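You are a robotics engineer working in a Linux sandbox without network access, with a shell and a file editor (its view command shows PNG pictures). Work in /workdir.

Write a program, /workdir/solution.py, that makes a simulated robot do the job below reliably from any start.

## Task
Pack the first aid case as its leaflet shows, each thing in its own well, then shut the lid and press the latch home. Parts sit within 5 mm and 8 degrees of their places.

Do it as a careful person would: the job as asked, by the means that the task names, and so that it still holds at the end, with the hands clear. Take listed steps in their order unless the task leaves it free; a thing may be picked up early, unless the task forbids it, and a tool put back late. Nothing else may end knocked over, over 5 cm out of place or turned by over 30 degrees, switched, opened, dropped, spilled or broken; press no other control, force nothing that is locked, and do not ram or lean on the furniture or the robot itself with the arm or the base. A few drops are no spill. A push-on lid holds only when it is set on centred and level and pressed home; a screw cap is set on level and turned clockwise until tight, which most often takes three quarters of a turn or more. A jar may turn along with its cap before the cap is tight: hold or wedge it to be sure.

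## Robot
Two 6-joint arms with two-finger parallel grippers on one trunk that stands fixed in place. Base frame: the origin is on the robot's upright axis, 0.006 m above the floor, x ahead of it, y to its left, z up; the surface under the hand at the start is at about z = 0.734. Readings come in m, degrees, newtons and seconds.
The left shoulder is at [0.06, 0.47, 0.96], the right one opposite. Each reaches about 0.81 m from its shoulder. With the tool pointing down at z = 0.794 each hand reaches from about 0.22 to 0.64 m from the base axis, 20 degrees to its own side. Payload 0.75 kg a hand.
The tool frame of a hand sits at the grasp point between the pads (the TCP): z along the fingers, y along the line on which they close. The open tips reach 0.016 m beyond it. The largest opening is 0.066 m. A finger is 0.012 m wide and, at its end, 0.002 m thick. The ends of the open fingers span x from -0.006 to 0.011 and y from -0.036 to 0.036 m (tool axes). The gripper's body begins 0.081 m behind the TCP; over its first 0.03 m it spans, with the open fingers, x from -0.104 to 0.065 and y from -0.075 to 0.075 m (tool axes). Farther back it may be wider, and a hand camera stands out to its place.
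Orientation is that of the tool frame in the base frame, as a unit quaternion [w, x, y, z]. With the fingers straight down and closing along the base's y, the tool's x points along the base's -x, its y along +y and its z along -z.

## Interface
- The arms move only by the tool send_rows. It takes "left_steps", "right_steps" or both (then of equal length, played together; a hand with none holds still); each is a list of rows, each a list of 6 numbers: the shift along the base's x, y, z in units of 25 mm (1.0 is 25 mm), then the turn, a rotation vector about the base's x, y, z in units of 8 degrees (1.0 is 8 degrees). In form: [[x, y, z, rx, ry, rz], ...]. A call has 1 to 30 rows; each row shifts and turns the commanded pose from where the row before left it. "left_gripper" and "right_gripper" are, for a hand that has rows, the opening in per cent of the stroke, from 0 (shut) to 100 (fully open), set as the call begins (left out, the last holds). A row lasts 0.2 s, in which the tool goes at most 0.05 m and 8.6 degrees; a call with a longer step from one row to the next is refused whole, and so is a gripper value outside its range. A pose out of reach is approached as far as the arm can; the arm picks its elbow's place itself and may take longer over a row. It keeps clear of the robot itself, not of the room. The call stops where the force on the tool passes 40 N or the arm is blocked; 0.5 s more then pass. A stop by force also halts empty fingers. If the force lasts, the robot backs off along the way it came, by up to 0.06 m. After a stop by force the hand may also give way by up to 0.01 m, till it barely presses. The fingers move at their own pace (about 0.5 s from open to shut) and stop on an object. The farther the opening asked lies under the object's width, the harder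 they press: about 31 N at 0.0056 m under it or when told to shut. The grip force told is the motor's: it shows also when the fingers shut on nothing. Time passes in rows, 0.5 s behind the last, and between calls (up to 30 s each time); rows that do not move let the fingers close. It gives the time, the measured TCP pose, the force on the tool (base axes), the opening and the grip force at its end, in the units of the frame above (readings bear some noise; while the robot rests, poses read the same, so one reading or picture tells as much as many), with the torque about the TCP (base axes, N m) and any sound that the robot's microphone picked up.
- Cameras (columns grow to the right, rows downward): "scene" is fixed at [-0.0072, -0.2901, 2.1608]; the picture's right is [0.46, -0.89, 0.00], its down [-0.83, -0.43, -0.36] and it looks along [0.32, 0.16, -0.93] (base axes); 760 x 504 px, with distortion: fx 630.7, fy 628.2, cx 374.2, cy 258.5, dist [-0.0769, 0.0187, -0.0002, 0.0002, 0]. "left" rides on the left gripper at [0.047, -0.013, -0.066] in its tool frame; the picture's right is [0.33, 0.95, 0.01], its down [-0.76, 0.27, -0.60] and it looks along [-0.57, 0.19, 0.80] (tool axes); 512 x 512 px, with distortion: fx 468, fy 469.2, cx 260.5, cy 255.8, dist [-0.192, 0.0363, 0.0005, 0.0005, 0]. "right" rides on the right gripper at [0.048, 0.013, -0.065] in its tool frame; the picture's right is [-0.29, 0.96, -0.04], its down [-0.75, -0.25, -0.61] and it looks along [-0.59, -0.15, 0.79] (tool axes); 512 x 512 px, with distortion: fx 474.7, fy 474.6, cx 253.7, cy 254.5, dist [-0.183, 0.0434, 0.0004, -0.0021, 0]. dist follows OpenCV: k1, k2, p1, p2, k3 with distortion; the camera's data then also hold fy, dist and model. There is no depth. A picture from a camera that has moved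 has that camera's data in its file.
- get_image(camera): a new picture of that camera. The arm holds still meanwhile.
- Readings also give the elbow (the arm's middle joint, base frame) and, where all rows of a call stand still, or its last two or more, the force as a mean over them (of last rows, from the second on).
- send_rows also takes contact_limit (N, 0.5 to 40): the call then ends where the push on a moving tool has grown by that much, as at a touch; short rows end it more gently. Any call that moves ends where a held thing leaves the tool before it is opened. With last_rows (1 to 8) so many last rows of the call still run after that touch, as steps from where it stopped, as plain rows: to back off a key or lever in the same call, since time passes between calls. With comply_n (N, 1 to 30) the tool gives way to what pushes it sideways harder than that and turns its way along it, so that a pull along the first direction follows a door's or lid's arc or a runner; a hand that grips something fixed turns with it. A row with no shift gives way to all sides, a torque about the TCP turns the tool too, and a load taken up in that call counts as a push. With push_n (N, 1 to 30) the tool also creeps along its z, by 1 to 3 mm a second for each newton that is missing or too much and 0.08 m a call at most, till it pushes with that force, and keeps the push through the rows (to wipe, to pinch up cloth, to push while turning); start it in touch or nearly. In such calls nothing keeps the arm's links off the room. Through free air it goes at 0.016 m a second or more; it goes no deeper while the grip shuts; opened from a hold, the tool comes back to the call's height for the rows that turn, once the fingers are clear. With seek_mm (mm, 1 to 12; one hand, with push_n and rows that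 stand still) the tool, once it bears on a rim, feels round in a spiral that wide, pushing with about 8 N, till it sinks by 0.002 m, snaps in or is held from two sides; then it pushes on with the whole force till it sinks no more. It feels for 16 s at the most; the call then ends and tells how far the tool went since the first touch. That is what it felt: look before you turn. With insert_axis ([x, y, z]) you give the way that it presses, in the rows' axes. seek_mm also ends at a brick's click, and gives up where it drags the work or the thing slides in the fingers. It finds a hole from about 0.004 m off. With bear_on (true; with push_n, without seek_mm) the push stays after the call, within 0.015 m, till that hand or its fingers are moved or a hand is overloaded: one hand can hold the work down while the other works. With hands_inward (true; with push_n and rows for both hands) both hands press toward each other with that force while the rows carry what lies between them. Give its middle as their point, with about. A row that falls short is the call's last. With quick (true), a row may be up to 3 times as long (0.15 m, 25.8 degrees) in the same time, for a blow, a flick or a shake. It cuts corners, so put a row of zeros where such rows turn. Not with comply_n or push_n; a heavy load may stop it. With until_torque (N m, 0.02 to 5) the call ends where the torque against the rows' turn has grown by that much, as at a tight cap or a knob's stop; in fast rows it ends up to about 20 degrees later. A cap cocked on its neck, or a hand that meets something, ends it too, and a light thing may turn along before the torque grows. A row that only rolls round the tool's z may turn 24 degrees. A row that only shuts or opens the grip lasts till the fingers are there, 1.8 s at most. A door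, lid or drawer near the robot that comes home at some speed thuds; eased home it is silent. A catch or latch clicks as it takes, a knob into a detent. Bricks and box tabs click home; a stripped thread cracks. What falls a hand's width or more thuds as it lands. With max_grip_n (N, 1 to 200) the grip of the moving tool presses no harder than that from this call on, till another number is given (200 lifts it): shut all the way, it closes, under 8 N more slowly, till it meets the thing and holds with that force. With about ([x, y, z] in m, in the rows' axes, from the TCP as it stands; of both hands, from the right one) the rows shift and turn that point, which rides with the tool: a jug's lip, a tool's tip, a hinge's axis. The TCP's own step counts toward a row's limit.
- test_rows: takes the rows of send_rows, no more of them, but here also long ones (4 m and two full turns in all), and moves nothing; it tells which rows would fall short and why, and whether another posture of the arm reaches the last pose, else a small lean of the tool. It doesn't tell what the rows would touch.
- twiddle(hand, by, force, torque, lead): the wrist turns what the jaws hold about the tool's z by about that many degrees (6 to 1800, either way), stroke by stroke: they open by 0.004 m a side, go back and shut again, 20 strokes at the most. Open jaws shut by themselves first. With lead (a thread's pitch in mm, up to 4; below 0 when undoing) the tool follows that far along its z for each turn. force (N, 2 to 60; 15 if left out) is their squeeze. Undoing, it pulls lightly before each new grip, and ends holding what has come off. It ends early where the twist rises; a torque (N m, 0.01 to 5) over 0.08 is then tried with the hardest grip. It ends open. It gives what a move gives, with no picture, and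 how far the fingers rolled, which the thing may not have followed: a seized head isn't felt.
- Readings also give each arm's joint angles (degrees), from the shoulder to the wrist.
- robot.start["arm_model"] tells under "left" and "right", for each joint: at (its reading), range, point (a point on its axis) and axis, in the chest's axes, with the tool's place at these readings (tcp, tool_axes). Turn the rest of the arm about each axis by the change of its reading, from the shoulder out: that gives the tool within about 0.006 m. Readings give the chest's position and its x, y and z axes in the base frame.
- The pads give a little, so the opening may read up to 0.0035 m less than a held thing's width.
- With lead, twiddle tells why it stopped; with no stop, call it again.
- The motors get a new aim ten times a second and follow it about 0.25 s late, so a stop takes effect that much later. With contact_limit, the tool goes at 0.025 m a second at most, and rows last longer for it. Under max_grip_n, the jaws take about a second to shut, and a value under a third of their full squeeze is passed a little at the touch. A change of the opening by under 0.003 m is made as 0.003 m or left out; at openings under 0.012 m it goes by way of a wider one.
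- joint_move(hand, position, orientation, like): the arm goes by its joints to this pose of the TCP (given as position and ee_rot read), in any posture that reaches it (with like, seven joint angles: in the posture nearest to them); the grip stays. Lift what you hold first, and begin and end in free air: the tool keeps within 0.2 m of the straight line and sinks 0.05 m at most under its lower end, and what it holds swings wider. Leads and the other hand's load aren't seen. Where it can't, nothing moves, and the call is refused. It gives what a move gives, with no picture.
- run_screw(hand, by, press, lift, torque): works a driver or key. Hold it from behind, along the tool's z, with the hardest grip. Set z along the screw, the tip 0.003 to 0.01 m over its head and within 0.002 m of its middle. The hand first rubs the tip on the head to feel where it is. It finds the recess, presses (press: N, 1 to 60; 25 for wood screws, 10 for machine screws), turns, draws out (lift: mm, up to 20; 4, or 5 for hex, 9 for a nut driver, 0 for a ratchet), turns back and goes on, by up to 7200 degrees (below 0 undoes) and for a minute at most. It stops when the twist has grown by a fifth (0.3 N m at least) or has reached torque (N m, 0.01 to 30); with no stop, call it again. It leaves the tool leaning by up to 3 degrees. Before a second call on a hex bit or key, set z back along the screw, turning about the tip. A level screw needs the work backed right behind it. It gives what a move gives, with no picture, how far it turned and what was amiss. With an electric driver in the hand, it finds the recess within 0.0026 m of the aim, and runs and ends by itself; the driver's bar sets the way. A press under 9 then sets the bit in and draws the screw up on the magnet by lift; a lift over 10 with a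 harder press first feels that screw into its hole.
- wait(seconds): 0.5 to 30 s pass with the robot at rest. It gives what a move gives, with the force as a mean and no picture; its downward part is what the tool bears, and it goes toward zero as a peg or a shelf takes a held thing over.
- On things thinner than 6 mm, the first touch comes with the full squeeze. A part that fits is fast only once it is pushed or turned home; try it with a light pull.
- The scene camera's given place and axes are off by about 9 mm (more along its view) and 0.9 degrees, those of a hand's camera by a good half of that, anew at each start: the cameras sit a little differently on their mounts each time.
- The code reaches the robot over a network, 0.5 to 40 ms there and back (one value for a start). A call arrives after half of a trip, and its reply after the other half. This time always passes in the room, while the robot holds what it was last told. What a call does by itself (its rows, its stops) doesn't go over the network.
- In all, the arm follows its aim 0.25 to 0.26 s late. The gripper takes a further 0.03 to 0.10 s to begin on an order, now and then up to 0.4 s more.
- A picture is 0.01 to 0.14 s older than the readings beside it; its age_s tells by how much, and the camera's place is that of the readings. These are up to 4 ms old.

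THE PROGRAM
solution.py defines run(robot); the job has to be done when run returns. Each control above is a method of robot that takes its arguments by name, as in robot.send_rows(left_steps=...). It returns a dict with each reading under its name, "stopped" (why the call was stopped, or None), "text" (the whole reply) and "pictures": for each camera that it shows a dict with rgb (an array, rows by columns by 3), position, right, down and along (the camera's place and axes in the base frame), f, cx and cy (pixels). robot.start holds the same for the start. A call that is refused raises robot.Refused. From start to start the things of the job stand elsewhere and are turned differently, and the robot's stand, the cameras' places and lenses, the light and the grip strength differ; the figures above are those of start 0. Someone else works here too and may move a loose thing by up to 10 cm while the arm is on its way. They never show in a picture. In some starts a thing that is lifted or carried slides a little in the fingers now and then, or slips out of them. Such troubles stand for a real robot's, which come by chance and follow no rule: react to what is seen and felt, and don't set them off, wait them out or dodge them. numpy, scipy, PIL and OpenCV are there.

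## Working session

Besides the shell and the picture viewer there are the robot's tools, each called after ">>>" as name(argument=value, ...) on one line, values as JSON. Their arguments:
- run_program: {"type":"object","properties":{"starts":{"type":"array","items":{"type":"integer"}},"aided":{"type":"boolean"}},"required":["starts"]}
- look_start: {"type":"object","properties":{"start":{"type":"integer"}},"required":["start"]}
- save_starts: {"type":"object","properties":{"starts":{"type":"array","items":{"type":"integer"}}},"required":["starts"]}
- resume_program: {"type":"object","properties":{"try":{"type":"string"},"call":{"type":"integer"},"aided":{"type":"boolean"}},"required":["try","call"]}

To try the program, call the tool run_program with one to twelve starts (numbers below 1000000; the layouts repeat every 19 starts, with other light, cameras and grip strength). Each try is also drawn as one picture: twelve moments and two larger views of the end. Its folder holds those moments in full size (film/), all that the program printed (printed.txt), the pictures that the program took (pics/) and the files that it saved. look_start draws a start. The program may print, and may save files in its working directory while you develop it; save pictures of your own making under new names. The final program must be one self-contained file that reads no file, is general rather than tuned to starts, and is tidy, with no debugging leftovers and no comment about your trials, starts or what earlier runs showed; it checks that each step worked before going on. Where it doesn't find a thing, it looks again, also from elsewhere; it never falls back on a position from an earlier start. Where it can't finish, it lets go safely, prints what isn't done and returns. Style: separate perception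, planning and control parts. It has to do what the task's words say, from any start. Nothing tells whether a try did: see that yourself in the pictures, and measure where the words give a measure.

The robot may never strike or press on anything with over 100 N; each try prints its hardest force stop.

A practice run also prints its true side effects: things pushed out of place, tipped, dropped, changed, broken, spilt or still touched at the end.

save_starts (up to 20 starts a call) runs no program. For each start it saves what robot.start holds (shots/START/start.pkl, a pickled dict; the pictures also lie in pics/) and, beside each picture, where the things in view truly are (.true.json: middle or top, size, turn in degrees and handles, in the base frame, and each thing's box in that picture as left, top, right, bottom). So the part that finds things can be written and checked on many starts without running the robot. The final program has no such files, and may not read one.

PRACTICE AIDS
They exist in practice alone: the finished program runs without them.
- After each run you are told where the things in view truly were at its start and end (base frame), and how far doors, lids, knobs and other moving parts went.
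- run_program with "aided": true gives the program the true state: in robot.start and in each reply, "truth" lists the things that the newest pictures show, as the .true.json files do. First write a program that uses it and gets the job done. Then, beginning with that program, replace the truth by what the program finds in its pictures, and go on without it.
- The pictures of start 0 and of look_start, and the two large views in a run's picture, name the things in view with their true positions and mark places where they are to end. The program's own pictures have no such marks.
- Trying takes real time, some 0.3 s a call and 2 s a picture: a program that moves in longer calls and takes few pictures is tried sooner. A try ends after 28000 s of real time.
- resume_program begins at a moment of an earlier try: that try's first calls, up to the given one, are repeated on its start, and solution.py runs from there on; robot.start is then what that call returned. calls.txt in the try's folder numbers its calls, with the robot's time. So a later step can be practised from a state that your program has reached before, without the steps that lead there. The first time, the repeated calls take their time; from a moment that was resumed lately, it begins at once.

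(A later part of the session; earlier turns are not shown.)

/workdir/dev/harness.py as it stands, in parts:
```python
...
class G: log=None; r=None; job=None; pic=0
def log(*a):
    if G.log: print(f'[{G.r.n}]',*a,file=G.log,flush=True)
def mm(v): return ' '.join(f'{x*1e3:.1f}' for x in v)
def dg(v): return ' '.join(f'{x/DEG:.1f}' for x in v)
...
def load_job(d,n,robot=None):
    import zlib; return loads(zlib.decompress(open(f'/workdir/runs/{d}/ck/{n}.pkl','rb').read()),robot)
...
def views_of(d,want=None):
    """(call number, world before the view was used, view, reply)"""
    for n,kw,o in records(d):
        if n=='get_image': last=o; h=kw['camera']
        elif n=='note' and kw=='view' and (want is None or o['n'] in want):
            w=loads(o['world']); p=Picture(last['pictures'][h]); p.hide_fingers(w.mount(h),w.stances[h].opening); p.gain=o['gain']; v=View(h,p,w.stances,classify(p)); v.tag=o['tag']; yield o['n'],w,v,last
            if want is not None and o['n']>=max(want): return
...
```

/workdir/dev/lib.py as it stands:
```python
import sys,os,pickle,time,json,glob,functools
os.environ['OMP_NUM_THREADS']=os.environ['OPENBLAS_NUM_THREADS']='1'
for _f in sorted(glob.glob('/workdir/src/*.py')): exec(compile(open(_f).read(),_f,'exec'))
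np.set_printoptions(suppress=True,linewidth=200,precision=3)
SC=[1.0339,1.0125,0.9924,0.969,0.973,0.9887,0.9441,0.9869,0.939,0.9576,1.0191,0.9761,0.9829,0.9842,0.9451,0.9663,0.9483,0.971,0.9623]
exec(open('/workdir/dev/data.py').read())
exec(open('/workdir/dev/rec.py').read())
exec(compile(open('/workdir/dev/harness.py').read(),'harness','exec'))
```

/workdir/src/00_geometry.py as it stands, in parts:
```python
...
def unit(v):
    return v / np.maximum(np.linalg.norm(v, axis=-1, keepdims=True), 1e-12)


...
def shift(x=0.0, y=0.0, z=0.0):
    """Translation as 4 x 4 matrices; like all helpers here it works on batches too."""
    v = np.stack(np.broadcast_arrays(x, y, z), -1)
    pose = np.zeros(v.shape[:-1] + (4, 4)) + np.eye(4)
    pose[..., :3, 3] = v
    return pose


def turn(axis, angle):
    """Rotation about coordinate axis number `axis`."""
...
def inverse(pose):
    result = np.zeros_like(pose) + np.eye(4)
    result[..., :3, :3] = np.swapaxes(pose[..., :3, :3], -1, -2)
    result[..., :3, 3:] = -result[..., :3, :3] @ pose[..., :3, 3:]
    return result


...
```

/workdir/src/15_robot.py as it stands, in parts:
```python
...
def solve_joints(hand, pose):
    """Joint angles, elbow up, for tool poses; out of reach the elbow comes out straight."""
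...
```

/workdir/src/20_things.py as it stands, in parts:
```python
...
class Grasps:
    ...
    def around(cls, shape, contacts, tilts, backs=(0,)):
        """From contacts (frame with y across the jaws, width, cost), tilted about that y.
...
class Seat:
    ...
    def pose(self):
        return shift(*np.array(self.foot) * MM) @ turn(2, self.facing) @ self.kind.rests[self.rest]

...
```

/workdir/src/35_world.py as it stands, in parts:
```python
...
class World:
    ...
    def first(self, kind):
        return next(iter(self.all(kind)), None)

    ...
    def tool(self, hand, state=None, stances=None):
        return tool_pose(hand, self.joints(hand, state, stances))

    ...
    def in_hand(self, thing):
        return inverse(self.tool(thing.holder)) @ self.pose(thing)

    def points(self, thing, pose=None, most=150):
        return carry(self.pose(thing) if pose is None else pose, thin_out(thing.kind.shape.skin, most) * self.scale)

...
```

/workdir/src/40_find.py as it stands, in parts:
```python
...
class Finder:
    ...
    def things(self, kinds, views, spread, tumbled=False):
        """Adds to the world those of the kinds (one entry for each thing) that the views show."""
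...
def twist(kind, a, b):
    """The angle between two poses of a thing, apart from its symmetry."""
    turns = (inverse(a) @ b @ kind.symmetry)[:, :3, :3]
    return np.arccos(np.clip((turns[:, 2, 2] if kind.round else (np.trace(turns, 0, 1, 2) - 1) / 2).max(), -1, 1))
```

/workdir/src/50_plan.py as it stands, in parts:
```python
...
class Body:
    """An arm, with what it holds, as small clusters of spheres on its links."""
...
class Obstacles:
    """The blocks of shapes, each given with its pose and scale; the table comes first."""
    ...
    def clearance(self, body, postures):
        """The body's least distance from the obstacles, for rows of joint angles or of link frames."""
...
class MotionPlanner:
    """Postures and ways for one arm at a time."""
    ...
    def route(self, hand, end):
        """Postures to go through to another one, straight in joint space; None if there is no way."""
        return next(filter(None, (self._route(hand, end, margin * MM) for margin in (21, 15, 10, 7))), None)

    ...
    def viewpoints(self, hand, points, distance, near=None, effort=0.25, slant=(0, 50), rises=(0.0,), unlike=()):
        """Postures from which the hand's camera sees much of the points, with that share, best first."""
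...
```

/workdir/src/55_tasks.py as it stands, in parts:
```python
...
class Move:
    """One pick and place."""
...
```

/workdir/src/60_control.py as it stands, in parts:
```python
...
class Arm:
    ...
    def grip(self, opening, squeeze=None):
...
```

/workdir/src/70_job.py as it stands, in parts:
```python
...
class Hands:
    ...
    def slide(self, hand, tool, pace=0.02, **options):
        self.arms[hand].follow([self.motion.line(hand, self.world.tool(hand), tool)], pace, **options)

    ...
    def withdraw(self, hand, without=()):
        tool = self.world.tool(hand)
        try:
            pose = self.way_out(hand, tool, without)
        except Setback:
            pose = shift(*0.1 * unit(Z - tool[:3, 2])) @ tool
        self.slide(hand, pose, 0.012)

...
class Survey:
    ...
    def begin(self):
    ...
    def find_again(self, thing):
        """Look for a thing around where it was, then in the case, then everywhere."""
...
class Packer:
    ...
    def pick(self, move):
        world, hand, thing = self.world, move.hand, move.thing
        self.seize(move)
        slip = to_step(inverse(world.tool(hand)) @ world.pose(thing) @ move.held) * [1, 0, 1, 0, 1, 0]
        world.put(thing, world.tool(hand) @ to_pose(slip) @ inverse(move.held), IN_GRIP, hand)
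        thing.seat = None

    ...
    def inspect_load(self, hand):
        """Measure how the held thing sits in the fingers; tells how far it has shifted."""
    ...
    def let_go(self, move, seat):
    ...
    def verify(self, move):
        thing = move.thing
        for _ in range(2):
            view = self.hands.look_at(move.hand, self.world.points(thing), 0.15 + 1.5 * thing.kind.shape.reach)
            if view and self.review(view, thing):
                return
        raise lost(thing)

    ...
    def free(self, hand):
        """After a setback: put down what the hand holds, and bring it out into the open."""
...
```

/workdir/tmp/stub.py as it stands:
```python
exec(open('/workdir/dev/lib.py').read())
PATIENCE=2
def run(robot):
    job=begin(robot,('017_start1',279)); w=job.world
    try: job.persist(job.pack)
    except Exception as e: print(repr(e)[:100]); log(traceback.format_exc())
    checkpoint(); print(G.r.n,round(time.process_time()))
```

```bash
cd /workdir; grep -E "MOVE|DONE|move . lower|release|shift|grip . (0.0|2|1)|suppose|(short|reel) sc" runs/020_start1/log.txt | cut -c1-130
```

```text
[456] MOVE short l seat c9 grip (-10.1 0.0 -22.7 | 127.3 -0.0 127.3) cpu 1
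[459]    short sc 0.61 col 0.99 sh 1.00 n 157 sur 1.1
[463]    short sc 0.61 col 0.99 sh 0.81 n 105 sur 0.9
[465]  grip l 23.0 -> 22.0 0.6 
[466]  grip l 19.5 -> 18.9 0.1 
[467]  grip l 16.0 -> 15.2 0.8 
[469]    short sc 0.26 col 0.87 sh 0.53 n 66 sur 2.3
[469]  load shift (0.1 0.0 0.2 | -0.0 -7.7 -0.1)
[472]    short sc 0.33 col 0.94 sh 0.68 n 68 sur 3.1
[472]  load shift (1.1 0.2 -0.5 | 0.1 3.4 0.4)
[474]    short sc 0.38 col 0.98 sh 0.65 n 66 sur 3.2
[474]  load shift (0.9 -0.4 -0.7 | 0.3 2.9 0.1)
[476]    short sc 0.26 col 0.97 sh 0.65 n 62 sur 1.6
[476]  load shift (-0.4 -0.3 0.5 | 0.2 -1.0 -0.0)
[479]    short sc 0.33 col 0.96 sh 0.61 n 60 sur 2.0
[479]  load shift (0.4 -0.4 -0.3 | 0.1 1.2 -0.3)
[481]    short sc 0.13 col 0.96 sh 0.77 n 125 sur 4.2
[481]  witness shift 0.0 -0.1 -0.2 | -0.2 -0.0 -0.0
[484]  move l lower by 0.2 0.5 -10.4 miss -0.2 -0.4 2.2 | -0.3 -0.1 0.2 F [ 3. -3.  4.] w 0.0152  
[485]    short sc 0.36 col 0.95 sh 0.60 n 57 sur 2.0
[485]  load shift (-0.4 -0.4 -0.5 | 0.2 0.8 0.0)
[485]  release at -0.1 -0.6 22.9 0.9 tilt 11.1
[491]    suppose 1 0.40 -2.7 -4.1 0.3 1.3
[491]    suppose 1 0.40 -2.7 -3.9 0.2 2.2
[491]    short sc 0.40 col 0.92 sh 0.99 n 118 sur 2.1
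[491] DONE short l seat c9 [-2.7 -4.1 0.4 / 1.3] ''
[491] MOVE reel r seat c2 grip (4.0 -3.3 13.0 | -51.7 -142.1 -13.9) cpu 6
[494]    reel sc 0.65 col 0.91 sh 1.00 n 142 sur 2.5
[498]    reel sc 0.72 col 0.97 sh 1.00 n 91 sur 1.1
[503]    reel sc 0.70 col 0.94 sh 1.00 n 87 sur 0.4
[503]  load shift (0.1 0.2 -0.3 | 0.3 -0.1 0.2)
[506]    reel sc 0.68 col 0.97 sh 1.00 n 82 sur 0.3
[506]  load shift (-0.0 -0.0 -0.0 | 0.2 -0.2 0.1)
[509]    reel sc 0.70 col 0.98 sh 1.00 n 86 sur 0.1
[509]  load shift (-0.0 0.0 0.0 | 0.1 0.1 0.0)
[509]  witness shift 0.0 0.0 0.0 | 0.0 0.0 0.0
[510]  move r lower by -0.3 0.3 -17.5 miss -0.4 -0.2 0.3 | 0.2 -0.1 -0.0 F [1. 1. 4.] w 0.0372  
[511]    reel sc 0.69 col 0.93 sh 1.00 n 84 sur 0.1
[511]  load shift (-0.0 0.0 0.0 | 0.0 0.1 0.0)
[511]  release at 0.2 -0.4 6.4 0.4 tilt 30.3
[516]    suppose 1 0.72 0.5 -0.4 1.5 0.4
[516]    suppose 1 0.72 0.7 -0.4 2.3 0.4
[516]    reel sc 0.72 col 0.88 sh 0.95 n 143 sur 2.5
[516] DONE reel r seat c2 [0.5 -0.4 1.5 / 0.4] ''
[516] MOVE reel r seat c2 grip (8.7 0.0 16.3 | 0.0 -142.5 -0.0) cpu 9
[519]    reel sc 0.58 col 0.88 sh 1.00 n 144 sur 1.4
[523]    reel sc 0.66 col 0.89 sh 1.00 n 140 sur 1.0
[528]    reel sc 0.58 col 0.96 sh 1.00 n 107 sur 0.4
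[528]  load shift (0.3 0.2 -0.1 | 0.3 0.3 0.3)
[531]    reel sc 0.59 col 0.92 sh 1.00 n 117 sur 1.0
[531]  load shift (0.1 0.0 -0.2 | -0.6 -0.0 -0.4)
[534]    reel sc 0.57 col 0.91 sh 1.00 n 119 sur 0.7
[534]  load shift (-0.1 -0.0 0.1 | 0.3 0.4 0.2)
[534]  witness shift 0.0 0.0 0.0 | 0.0 0.0 0.0
[536]  move r lower by -0.7 -0.1 -18.5 miss -0.5 -0.4 -1.3 | -0.2 0.1 0.0 F [0. 1. 4.] w 0.0372  
[537]    reel sc 0.58 col 0.89 sh 0.98 n 118 sur 0.4
[537]  load shift (0.1 0.0 -0.1 | -0.0 -0.6 -0.0)
[537]  release at 0.5 -0.6 5.1 0.7 tilt 36.7
[542]    suppose 1 0.73 0.7 -0.5 1.4 0.4
[542]    suppose 1 0.73 0.7 -0.5 2.0 0.4
[542]    reel sc 0.73 col 0.88 sh 0.95 n 143 sur 2.4
[542] DONE reel r seat c2 [0.7 -0.6 1.4 / 0.4] ''
```

```bash
cd /workdir; python3 dev/show.py -s600 020_start1 481 491; python3 - <<'E'
import cv2,numpy as np
a=cv2.imread('/workdir/runs/020_start1/film.png'); print(a.shape); b=cv2.imread('/workdir/tmp/show.png')
h=a.shape[0]; a=a[int(h*.58):]; a=cv2.resize(a,(1200,int(a.shape[0]*1200/a.shape[1])),interpolation=cv2.INTER_AREA); cv2.imwrite('/workdir/tmp/show.png',np.vstack([b,a]))
E
```

```text
(1000, 1280, 3)
```

View /workdir/tmp/show.png

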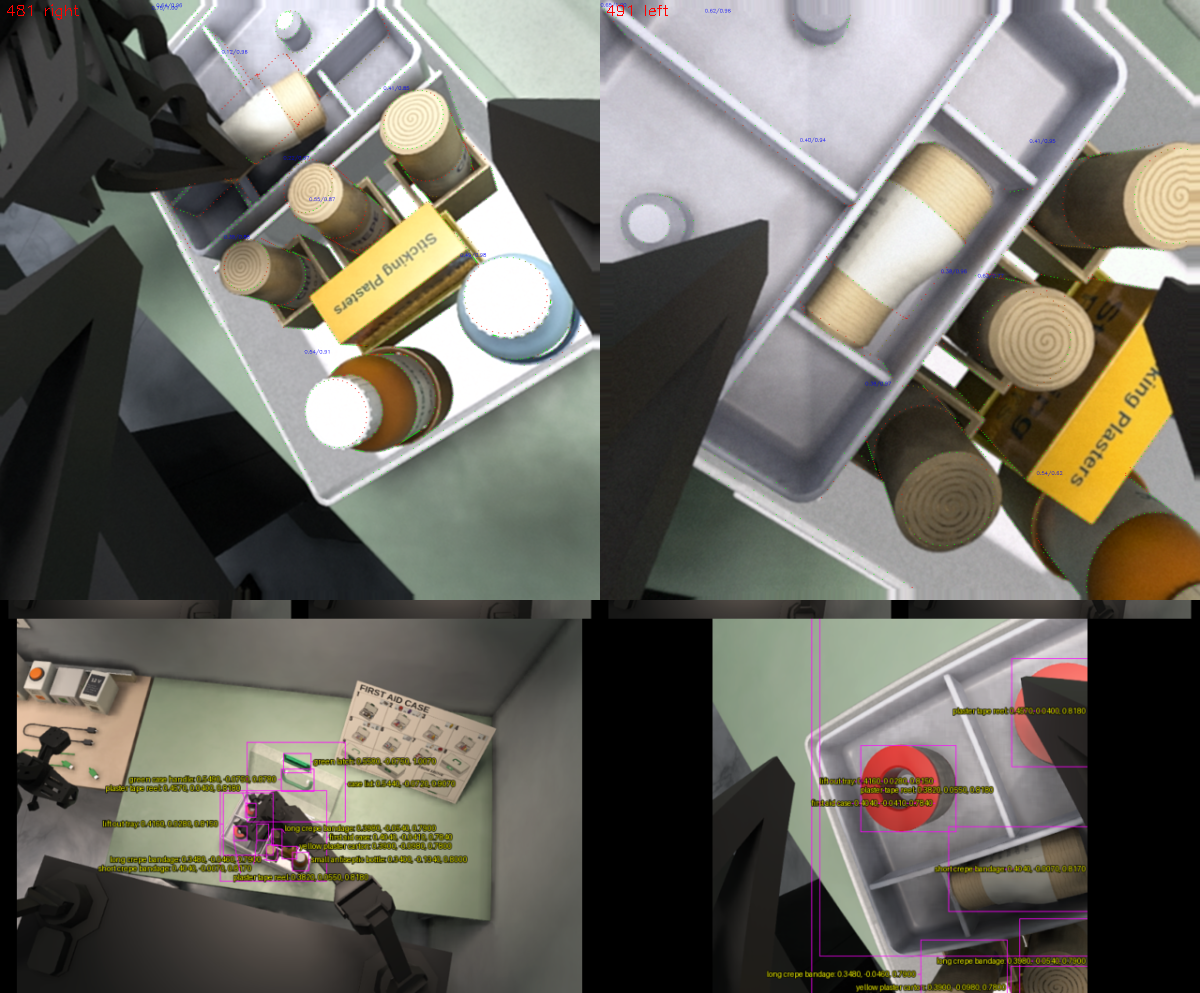

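```bash
cd /workdir; cp solution.py tmp/stub.py; cat > solution.py <<'E'
exec(open('/workdir/dev/lib.py').read())
def run(robot):
    job=begin(robot,('018_start1',456)); w=job.world; P=job.packer; H=job.hands; t=w.first(SHORT_BANDAGE); G.thing=t; h='left'
    try:
        for roll,gap,back in ((0,7,12),(0,12,9),(20,7,12),(45,7,12),(-10,7,12)):
            p=w.pose(t); a=unit(p[:3,2]*[1,1,0]); a=a*np.sign(a[0]); F=shift(*p[:3,3]); F[:3,:3]=np.c_[np.cross(a,Z),a,Z]
            g=inverse(p)@F@DOWN@shift(*-PAD-back*MM*Z); m=Move(t,h,g,g,.0592*w.scale,p,0)
            P.pick(m); T=w.tool(h); H.slide(h,shift(z=.025)@T,.01); P.inspect_load(h)
            goal=lambda z: shift(z=z)@F@turn(1,roll*DEG)@inverse(F)@p@inverse(w.in_hand(t))
            H.slide(h,goal(.025),.01); P.inspect_load(h); H.slide(h,goal(gap*MM),.006); P.inspect_load(h); r=w.pose(t); wd=w.stances[h].opening; f=H.arms[h].reply['left_gripper_force']
            P.let_go(m,None); P.verify(m); print(roll,gap,back,wd,f,'release',mm(F[:3,:3].T@(r-p)[:3,3]),'moved',mm(F[:3,:3].T@(w.pose(t)-r)[:3,3]),dg([twist(t.kind,r,w.pose(t))]))
    except Exception as e: print(repr(e)[:100]); log(traceback.format_exc())
E
```

```text
(no output)
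```

>>> resume_program(try="018_start1", call=456)

```text
start 1: the program ran to its end; ended at 1028 s after 15 calls; force stops 0; side effects: none; picture: runs/021_start1/film.png
truly, at the start (base frame, m): first aid case middle [0.46, -0.057, 0.784], turned -80.0 degrees; white dressing carton middle [0.505, -0.453, 0.754], turned 130.0 degrees; purple lozenge carton middle [0.364, 0.341, 0.761], turned -84.0 degrees; yellow plaster carton middle [0.547, 0.125, 0.775], turned 77.0 degrees; small saline bottle middle [0.421, 0.17, 0.795], turned 67.0 degrees; small antiseptic bottle middle [0.28, 0.094, 0.795], turned 39.0 degrees; red balm pot middle [0.525, -0.284, 0.758], turned 18.0 degrees; long crepe bandage middle [0.46, 0.305, 0.75]; long crepe bandage middle [0.26, 0.269, 0.75]; long crepe bandage middle [0.589, 0.304, 0.75]; lift out tray middle [0.401, -0.305, 0.75], turned -85.0 degrees; short crepe bandage middle [0.357, 0.263, 0.748]; plaster tape reel middle [0.565, -0.363, 0.749], turned -148.0 degrees; plaster tape reel middle [0.634, -0.154, 0.749], turned -99.0 degrees; case lid middle [0.601, -0.032, 0.907], turned to 110.0 degrees (shut 0.0, open 110.0); green latch middle [0.615, -0.029, 1.007], turned to 70.0 degrees (shut 0.0, open 80.0)
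truly, at the end (base frame, m): first aid case middle [0.404, -0.041, 0.784], turned -102.0 degrees; yellow plaster carton middle [0.39, -0.098, 0.78], turned 78.0 degrees; small saline bottle middle [0.416, -0.15, 0.8], turned 109.0 degrees; small antiseptic bottle middle [0.34, -0.134, 0.8], turned 53.0 degrees; long crepe bandage middle [0.45, -0.069, 0.79]; long crepe bandage middle [0.398, -0.054, 0.79]; long crepe bandage middle [0.348, -0.046, 0.79]; lift out tray middle [0.416, 0.028, 0.815], turned -102.0 degrees; short crepe bandage middle [0.357, 0.267, 0.748]; plaster tape reel middle [0.565, -0.363, 0.749], turned -148.0 degrees; plaster tape reel middle [0.634, -0.154, 0.749], turned -99.0 degrees; green plug middle [0.481, 0.599, 0.743], turned 144.0 degrees; green case handle middle [0.549, -0.075, 0.878], turned to 0.1 degrees (shut 0.0, open 90.0); case lid middle [0.544, -0.072, 0.907], turned to 110.0 degrees (shut 0.0, open 110.0); green latch middle [0.558, -0.075, 1.007], turned to 70.0 degrees (shut 0.0, open 80.0)
truly, parts that move: case lid turns from 0 (shut) to 110 (open) degrees: 110 at the start, 110 to 110 on the way, 110 at the end; green latch turns from 0 (shut) to 80 (open) degrees: 70 at the start, 70 to 70 on the way, 70 at the end; green case handle turns from 0 (shut) to 90 (open) degrees: 0.1 at the start, 0.1 to 0.1 on the way, 0.1 at the end
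Setback('the short crepe bandage is not where it should be')
```

```bash
cd /workdir; grep -E "shift|grip . [0-5]|short sc" runs/021_start1/log.txt | cut -c1-100 | head -42
```

```text
[459]    short sc 0.58 col 0.99 sh 1.00 n 158 sur 1.1
[463]    short sc 0.56 col 1.00 sh 1.00 n 136 sur 0.8
[465]  grip l 54.7 -> 54.9 0.1 
[466]  grip l 51.2 -> 49.9 0.6 
[467]  grip l 47.7 -> 47.1 0.3 
[469]    short sc 0.11 col 0.88 sh 0.84 n 111 sur 0.9
[469]    short sc 0.22 col 0.96 sh 0.90 n 111 sur 4.0
[469]  load shift (-4.0 -0.3 15.1 | -5.1 -3.3 1.4)
[471]    short sc 0.09 col 0.39 sh 0.91 n 110 sur 2.3
[471]    short sc 0.16 col 0.51 sh 0.96 n 123 sur 3.5
```

```bash
cd /workdir; python3 dev/show.py -s420 021_start1 463 469 471
```

```text
(no output)
```

View /workdir/tmp/show.png

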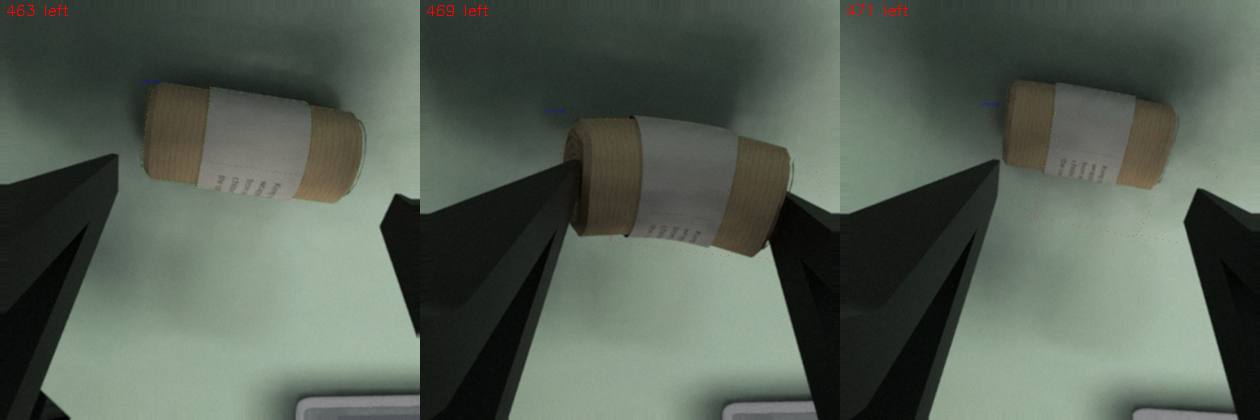

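```bash
cd /workdir; cat > solution.py <<'E'
exec(open('/workdir/dev/lib.py').read())
SHORT_BANDAGE.bites=(.0065,)
def run(robot):
    job=begin(robot,('018_start1',456)); w=job.world; P=job.packer; H=job.hands; t=w.first(SHORT_BANDAGE); G.thing=t; h='left'
    for side,roll,gap,back,op in ((1,0,8,5,-2),(1,0,12,6,0),(0,0,8,4,0),(0,20,8,4,2),(0,0,14,5,2),(1,15,10,5,0),(1,0,22,4,5),(1,0,10,5,-2)):
      try:
            p=w.pose(t); a=unit(p[:3,2]*[1,1,0]); a=a*np.sign(a[0]); F=shift(*p[:3,3]); F[:3,:3]=np.c_[np.cross(a,Z),a,Z]
            g=inverse(p)@F@turn(2,side*np.pi/2)@DOWN@shift(*-PAD-back*MM*Z); m=Move(t,h,g,g,(.0592,.0278)[side]*w.scale,p,0)
            P.pick(m); T=w.tool(h); H.slide(h,shift(z=.025)@T,.01); P.inspect_load(h)
            goal=lambda z: shift(z=z)@F@turn(1,roll*DEG)@inverse(F)@p@inverse(w.in_hand(t))
            H.slide(h,goal(.025),.01); P.inspect_load(h); H.slide(h,goal(gap*MM),.006); P.inspect_load(h); r=w.pose(t); wd=w.stances[h].opening; f=H.arms[h].reply['left_gripper_force']
            o=H.grip(h,m.width+op*MM); w.put(t,p,ON_TABLE); H.withdraw(h,[t]); P.verify(m); print(side,roll,gap,back,wd,f,o,'release',mm(F[:3,:3].T@(r-p)[:3,3]),'moved',mm(F[:3,:3].T@(w.pose(t)-r)[:3,3]),dg([twist(t.kind,r,w.pose(t))]))
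      except Exception as e:
        print(side,roll,gap,back,repr(e)[:100]); log(traceback.format_exc()); P.free(h); job.survey.find_again(t); t=G.thing=w.first(SHORT_BANDAGE)
E
```

```text
(no output)
```

>>> resume_program(try="018_start1", call=456)

```text
start 1: the program crashed; ended at 1126 s after 81 calls; force stops 0; side effects: none; picture: runs/022_start1/film.png
truly, at the start (base frame, m): first aid case middle [0.46, -0.057, 0.784], turned -80.0 degrees; white dressing carton middle [0.505, -0.453, 0.754], turned 130.0 degrees; purple lozenge carton middle [0.364, 0.341, 0.761], turned -84.0 degrees; yellow plaster carton middle [0.547, 0.125, 0.775], turned 77.0 degrees; small saline bottle middle [0.421, 0.17, 0.795], turned 67.0 degrees; small antiseptic bottle middle [0.28, 0.094, 0.795], turned 39.0 degrees; red balm pot middle [0.525, -0.284, 0.758], turned 18.0 degrees; long crepe bandage middle [0.46, 0.305, 0.75]; long crepe bandage middle [0.26, 0.269, 0.75]; long crepe bandage middle [0.589, 0.304, 0.75]; lift out tray middle [0.401, -0.305, 0.75], turned -85.0 degrees; short crepe bandage middle [0.357, 0.263, 0.748]; plaster tape reel middle [0.565, -0.363, 0.749], turned -148.0 degrees; plaster tape reel middle [0.634, -0.154, 0.749], turned -99.0 degrees; case lid middle [0.601, -0.032, 0.907], turned to 110.0 degrees (shut 0.0, open 110.0); green latch middle [0.615, -0.029, 1.007], turned to 70.0 degrees (shut 0.0, open 80.0)
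truly, at the end (base frame, m): first aid case middle [0.404, -0.041, 0.784], turned -102.0 degrees; yellow plaster carton middle [0.39, -0.098, 0.78], turned 78.0 degrees; small saline bottle middle [0.416, -0.15, 0.8], turned 109.0 degrees; small antiseptic bottle middle [0.34, -0.134, 0.8], turned 53.0 degrees; long crepe bandage middle [0.45, -0.069, 0.79]; long crepe bandage middle [0.398, -0.054, 0.79]; long crepe bandage middle [0.348, -0.046, 0.79]; lift out tray middle [0.416, 0.028, 0.815], turned -102.0 degrees; short crepe bandage middle [0.341, 0.271, 0.748]; plaster tape reel middle [0.565, -0.363, 0.749], turned -148.0 degrees; plaster tape reel middle [0.634, -0.154, 0.749], turned -99.0 degrees; green plug middle [0.481, 0.599, 0.743], turned 144.0 degrees; green case handle middle [0.549, -0.075, 0.878], turned to 0.1 degrees (shut 0.0, open 90.0); case lid middle [0.544, -0.072, 0.907], turned to 110.0 degrees (shut 0.0, open 110.0)
truly, parts that move: case lid turns from 0 (shut) to 110 (open) degrees: 110 at the start, 110 to 110 on the way, 110 at the end; green latch turns from 0 (shut) to 80 (open) degrees: 70 at the start, 70 to 70 on the way, 70 at the end; green case handle turns from 0 (shut) to 90 (open) degrees: 0.1 at the start, 0.1 to 0.1 on the way, 0.1 at the end
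5 1.2 9.0 moved -1.0 -0.5 -8.6 1.1
1 0 12 6 0.0198 0.4 0.0279 release 0.3 -0.7 12.0 moved -1.7 -0.7 -11.8 0.7
0 0 8 4 Setback('the short crepe bandage is not where it should be')
0 20 8 4 Setback('the short crepe bandage is not where it should be')
Traceback (most recent call last):
  File "solution.py", line 9, in run
    P.pick(m); T=w.tool(h); H.slide(h,shift(z=.025)@T,.01); P.inspect_load(h)
                                                            ~~~~~~~~~~~~~~^^^
  File "harness", line 23, in <lambda>
  File "harness", line 50, in _
  File "/workdir/src/70_job.py", line 254, in inspect_load
    raise lost(thing)
<run_path>.Setback: the short crepe bandage is not where it should be

During handling of the above exception, another exception occurred:

Traceback (most recent call last):
  File "solution.py", line 14, in run
    print(side,roll,gap,back,repr(e)[:100]); log(traceback.format_exc()); P.free(h); job.survey.find_again(t); t=G.thing=w.first(SHORT_BANDAGE)
                                                                                     ~~~~~~~~~~~~~~~~~~~~~^^^
  File "/workdir/src/70_job.py", line 146, in find_again
    self.make_sure(self.finder.things([kind], list(self.sweep(around, [], 0.32, 4)), ON_TABLE))
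                   ~~~~~~~~~~~~~~~~~~^^^^^^^^^^^^^^^^^^^^^^^^^^^^^^^^^^^^^^^^^^^^^^^^^^^^^^^^^
  File "/workdir/src/40_find.py", line 316, in things
    for pose in self._candidates(kind, views, tumbled) for spin in (0, np.pi)[:1 + (kind is TRAY)]]
                ~~~~~~~~~~~~~~~~^^^^^^^^^^^^^^^^^^^^^^
  File "/workdir/src/40_find.py", line 287, in _candidates
    seeds = distinct(seeds, score(seeds), 14)
                            ~~~~~^^^^^^^
  File "/workdir/src/40_find.py", line 273, in score
    return np.average(np.sort(scores, 0)[:-4:-1], 0, (5, 3, 2)[:len(views)]) - 0.1 * np.abs(np.abs(poses[:, 2, 2]) - abs(rests[0, 2, 2])) * (not tumbled)
           ~~~~~~~~~~^^^^^^^^^^^^^^^^^^^^^^^^^^^^^^^^^^^^^^^^^^^^^^^^^^^^^^^
ZeroDivisionError: Weights sum to zero, can't be normalized
```

```bash
cd /workdir; grep -A1 -E "verify" runs/022_start1/log.txt | grep -E "verify|short"| cut -c1-100 | head -42;  grep -E "load shift" runs/022_start1/log.txt | cut -c1-100 | head -24
```

```text
[476] PIC l verify
[476]    short sc 0.45 col 0.95 sh 1.00 n 159 sur 1.6
[495] PIC l verify
[495]    short sc 0.44 col 0.96 sh 1.00 n 159 sur 0.7
[516] PIC l verify
[516]    short sc 0.15 col 0.22 sh 1.00 n 159 sur 0.3
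[518] PIC l verify
[518]    short sc 0.11 col 0.24 sh 1.00 n 156 sur 1.8
    o=H.grip(h,m.width+op*MM); w.put(t,p,ON_TABLE); H.withdraw(h,[t]); P.verify(m); print(side,roll,
  File "/workdir/src/70_job.py", line 335, in verify
[467]  load shift (0.3 -0.6 -0.1 | 0.5 -2.4 0.6)
[469]  load shift (-0.0 -0.1 0.0 | 0.0 -0.2 0.1)
[471]  load shift (0.1 -0.1 -0.1 | 0.0 0.1 -0.0)
[486]  load shift (0.5 -0.6 0.2 | 0.6 -2.7 0.6)
[488]  load shift (-0.0 -0.1 -0.0 | 0.1 -0.2 0.1)
[490]  load shift (0.2 -0.2 -0.4 | 0.1 0.1 -0.1)
[507]  load shift (0.4 1.3 -0.1 | 0.6 0.1 0.8)
[509]  load shift (-0.1 0.1 0.2 | 0.1 -0.0 0.1)
[511]  load shift (0.3 0.1 -0.4 | -0.0 0.1 0.0)
```

```bash
cd /workdir; head -2 runs/022_start1/printed.txt; grep -E "^\[5(2[5-9]|3)" runs/022_start1/log.txt | cut -c1-150; cat > tmp/d1.py <<'E'
exec(open('/workdir/dev/lib.py').read())
j=load_job('018_start1',456); L=j.world.lenses
for n,w,v,o in views_of('022_start1'): pass
w.lenses=L; t=w.first(SHORT_BANDAGE); print(n,w.pose(t)[:3,3],w.tool('left')[:3,3]); pts=w.points(t); w.things.remove(t); w.unknown=.125
w.stances['left'].opening=STROKE
M=MotionPlanner(w); V=M.viewpoints('left',pts,.32,effort=.05); print(len(V),[ (round(s,2),M.route('left',q) is not None) for q,s in V[:5]])
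O=Obstacles.around(w,arm='right'); print(O.clearance(Body.now(w,'left'),solve_joints('left',shift(z=np.arange(0,.15,.02))@w.tool('left'))))
E
python3 tmp/d1.py; grep -n "def block_distance" -A12 src/10_shape.py
```

```text
1 0 8 5 0.0208 0.6 0.026 release 0.5 1.2 9.0 moved -1.0 -0.5 -8.6 1.1
1 0 12 6 0.0198 0.4 0.0279 release 0.3 -0.7 12.0 moved -1.7 -0.7 -11.8 0.7
[526] PIC l find_again make_sure
[528] PIC l pick seize
[528]    short sc 0.37 col 0.94 sh 1.00 n 157 sur 0.7
[529]  grip l 66.0 -> 65.7 0.1 
[530]  move l seize by 18.0 -22.0 -39.0 miss -1.3 0.2 -0.8 | 0.3 -0.0 0.3 F [-1.  1.  4.] w 0.0657  
[531]  move l seize by 1.3 -0.2 -14.2 miss 0.1 0.6 -0.4 | -0.1 0.0 0.2 F [ 2. -2.  6.] w 0.0657  
[532] PIC l pick seize
[532]    short sc 0.37 col 0.98 sh 1.00 n 136 sur 1.6
[533]  move l settle by 0.1 -0.9 -25.0 miss -0.3 -0.6 0.3 | 0.2 0.0 -0.0 F [-4.  4.  5.] w 0.0657  
[534]  grip l 53.1 -> 50.8 0.3 
[535]  move l run by 0.0 0.0 25.0 miss -0.5 -0.5 0.1 | -0.1 0.2 0.1 F [-2.  1. -8.] w 0.0539  
[536] PIC l inspect_load
[536]    short sc 0.10 col 0.45 sh 0.84 n 106 sur 1.6
[536]    short sc 0.17 col 0.79 sh 0.95 n 122 sur 2.9
[536] Traceback (most recent call last):
[537]  grip l 66.0 -> 66.0 0.1 
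536 [0.341 0.271 0.774] [0.339 0.268 0.784]
60 [(np.float64(1.0), False), (np.float64(1.0), False), (np.float64(1.0), False), (np.float64(1.0), False), (np.float64(1.0), False)]
[-0.062 -0.061 -0.053 -0.033 -0.013  0.007  0.022  0.022]
163:def block_distance(points, size):
164-    """Signed distance of points, taken from a block's middle, to the block of that size."""
165-    x, y, z = (np.abs(points[..., k]) - size[..., k] for k in range(3))
166-    radius, wall = size[..., 3], size[..., 4]
167-
168-    def corner(a, b):
169-        return np.sqrt(np.maximum(a, 0) ** 2 + np.maximum(b, 0) ** 2) + np.minimum(np.maximum(a, b), 0)
170-
171-    flat = corner(x + radius, y + radius) - radius
172-    return corner(np.where(wall > 0, np.maximum(flat, -flat - wall), flat), z)
173-
174-
```

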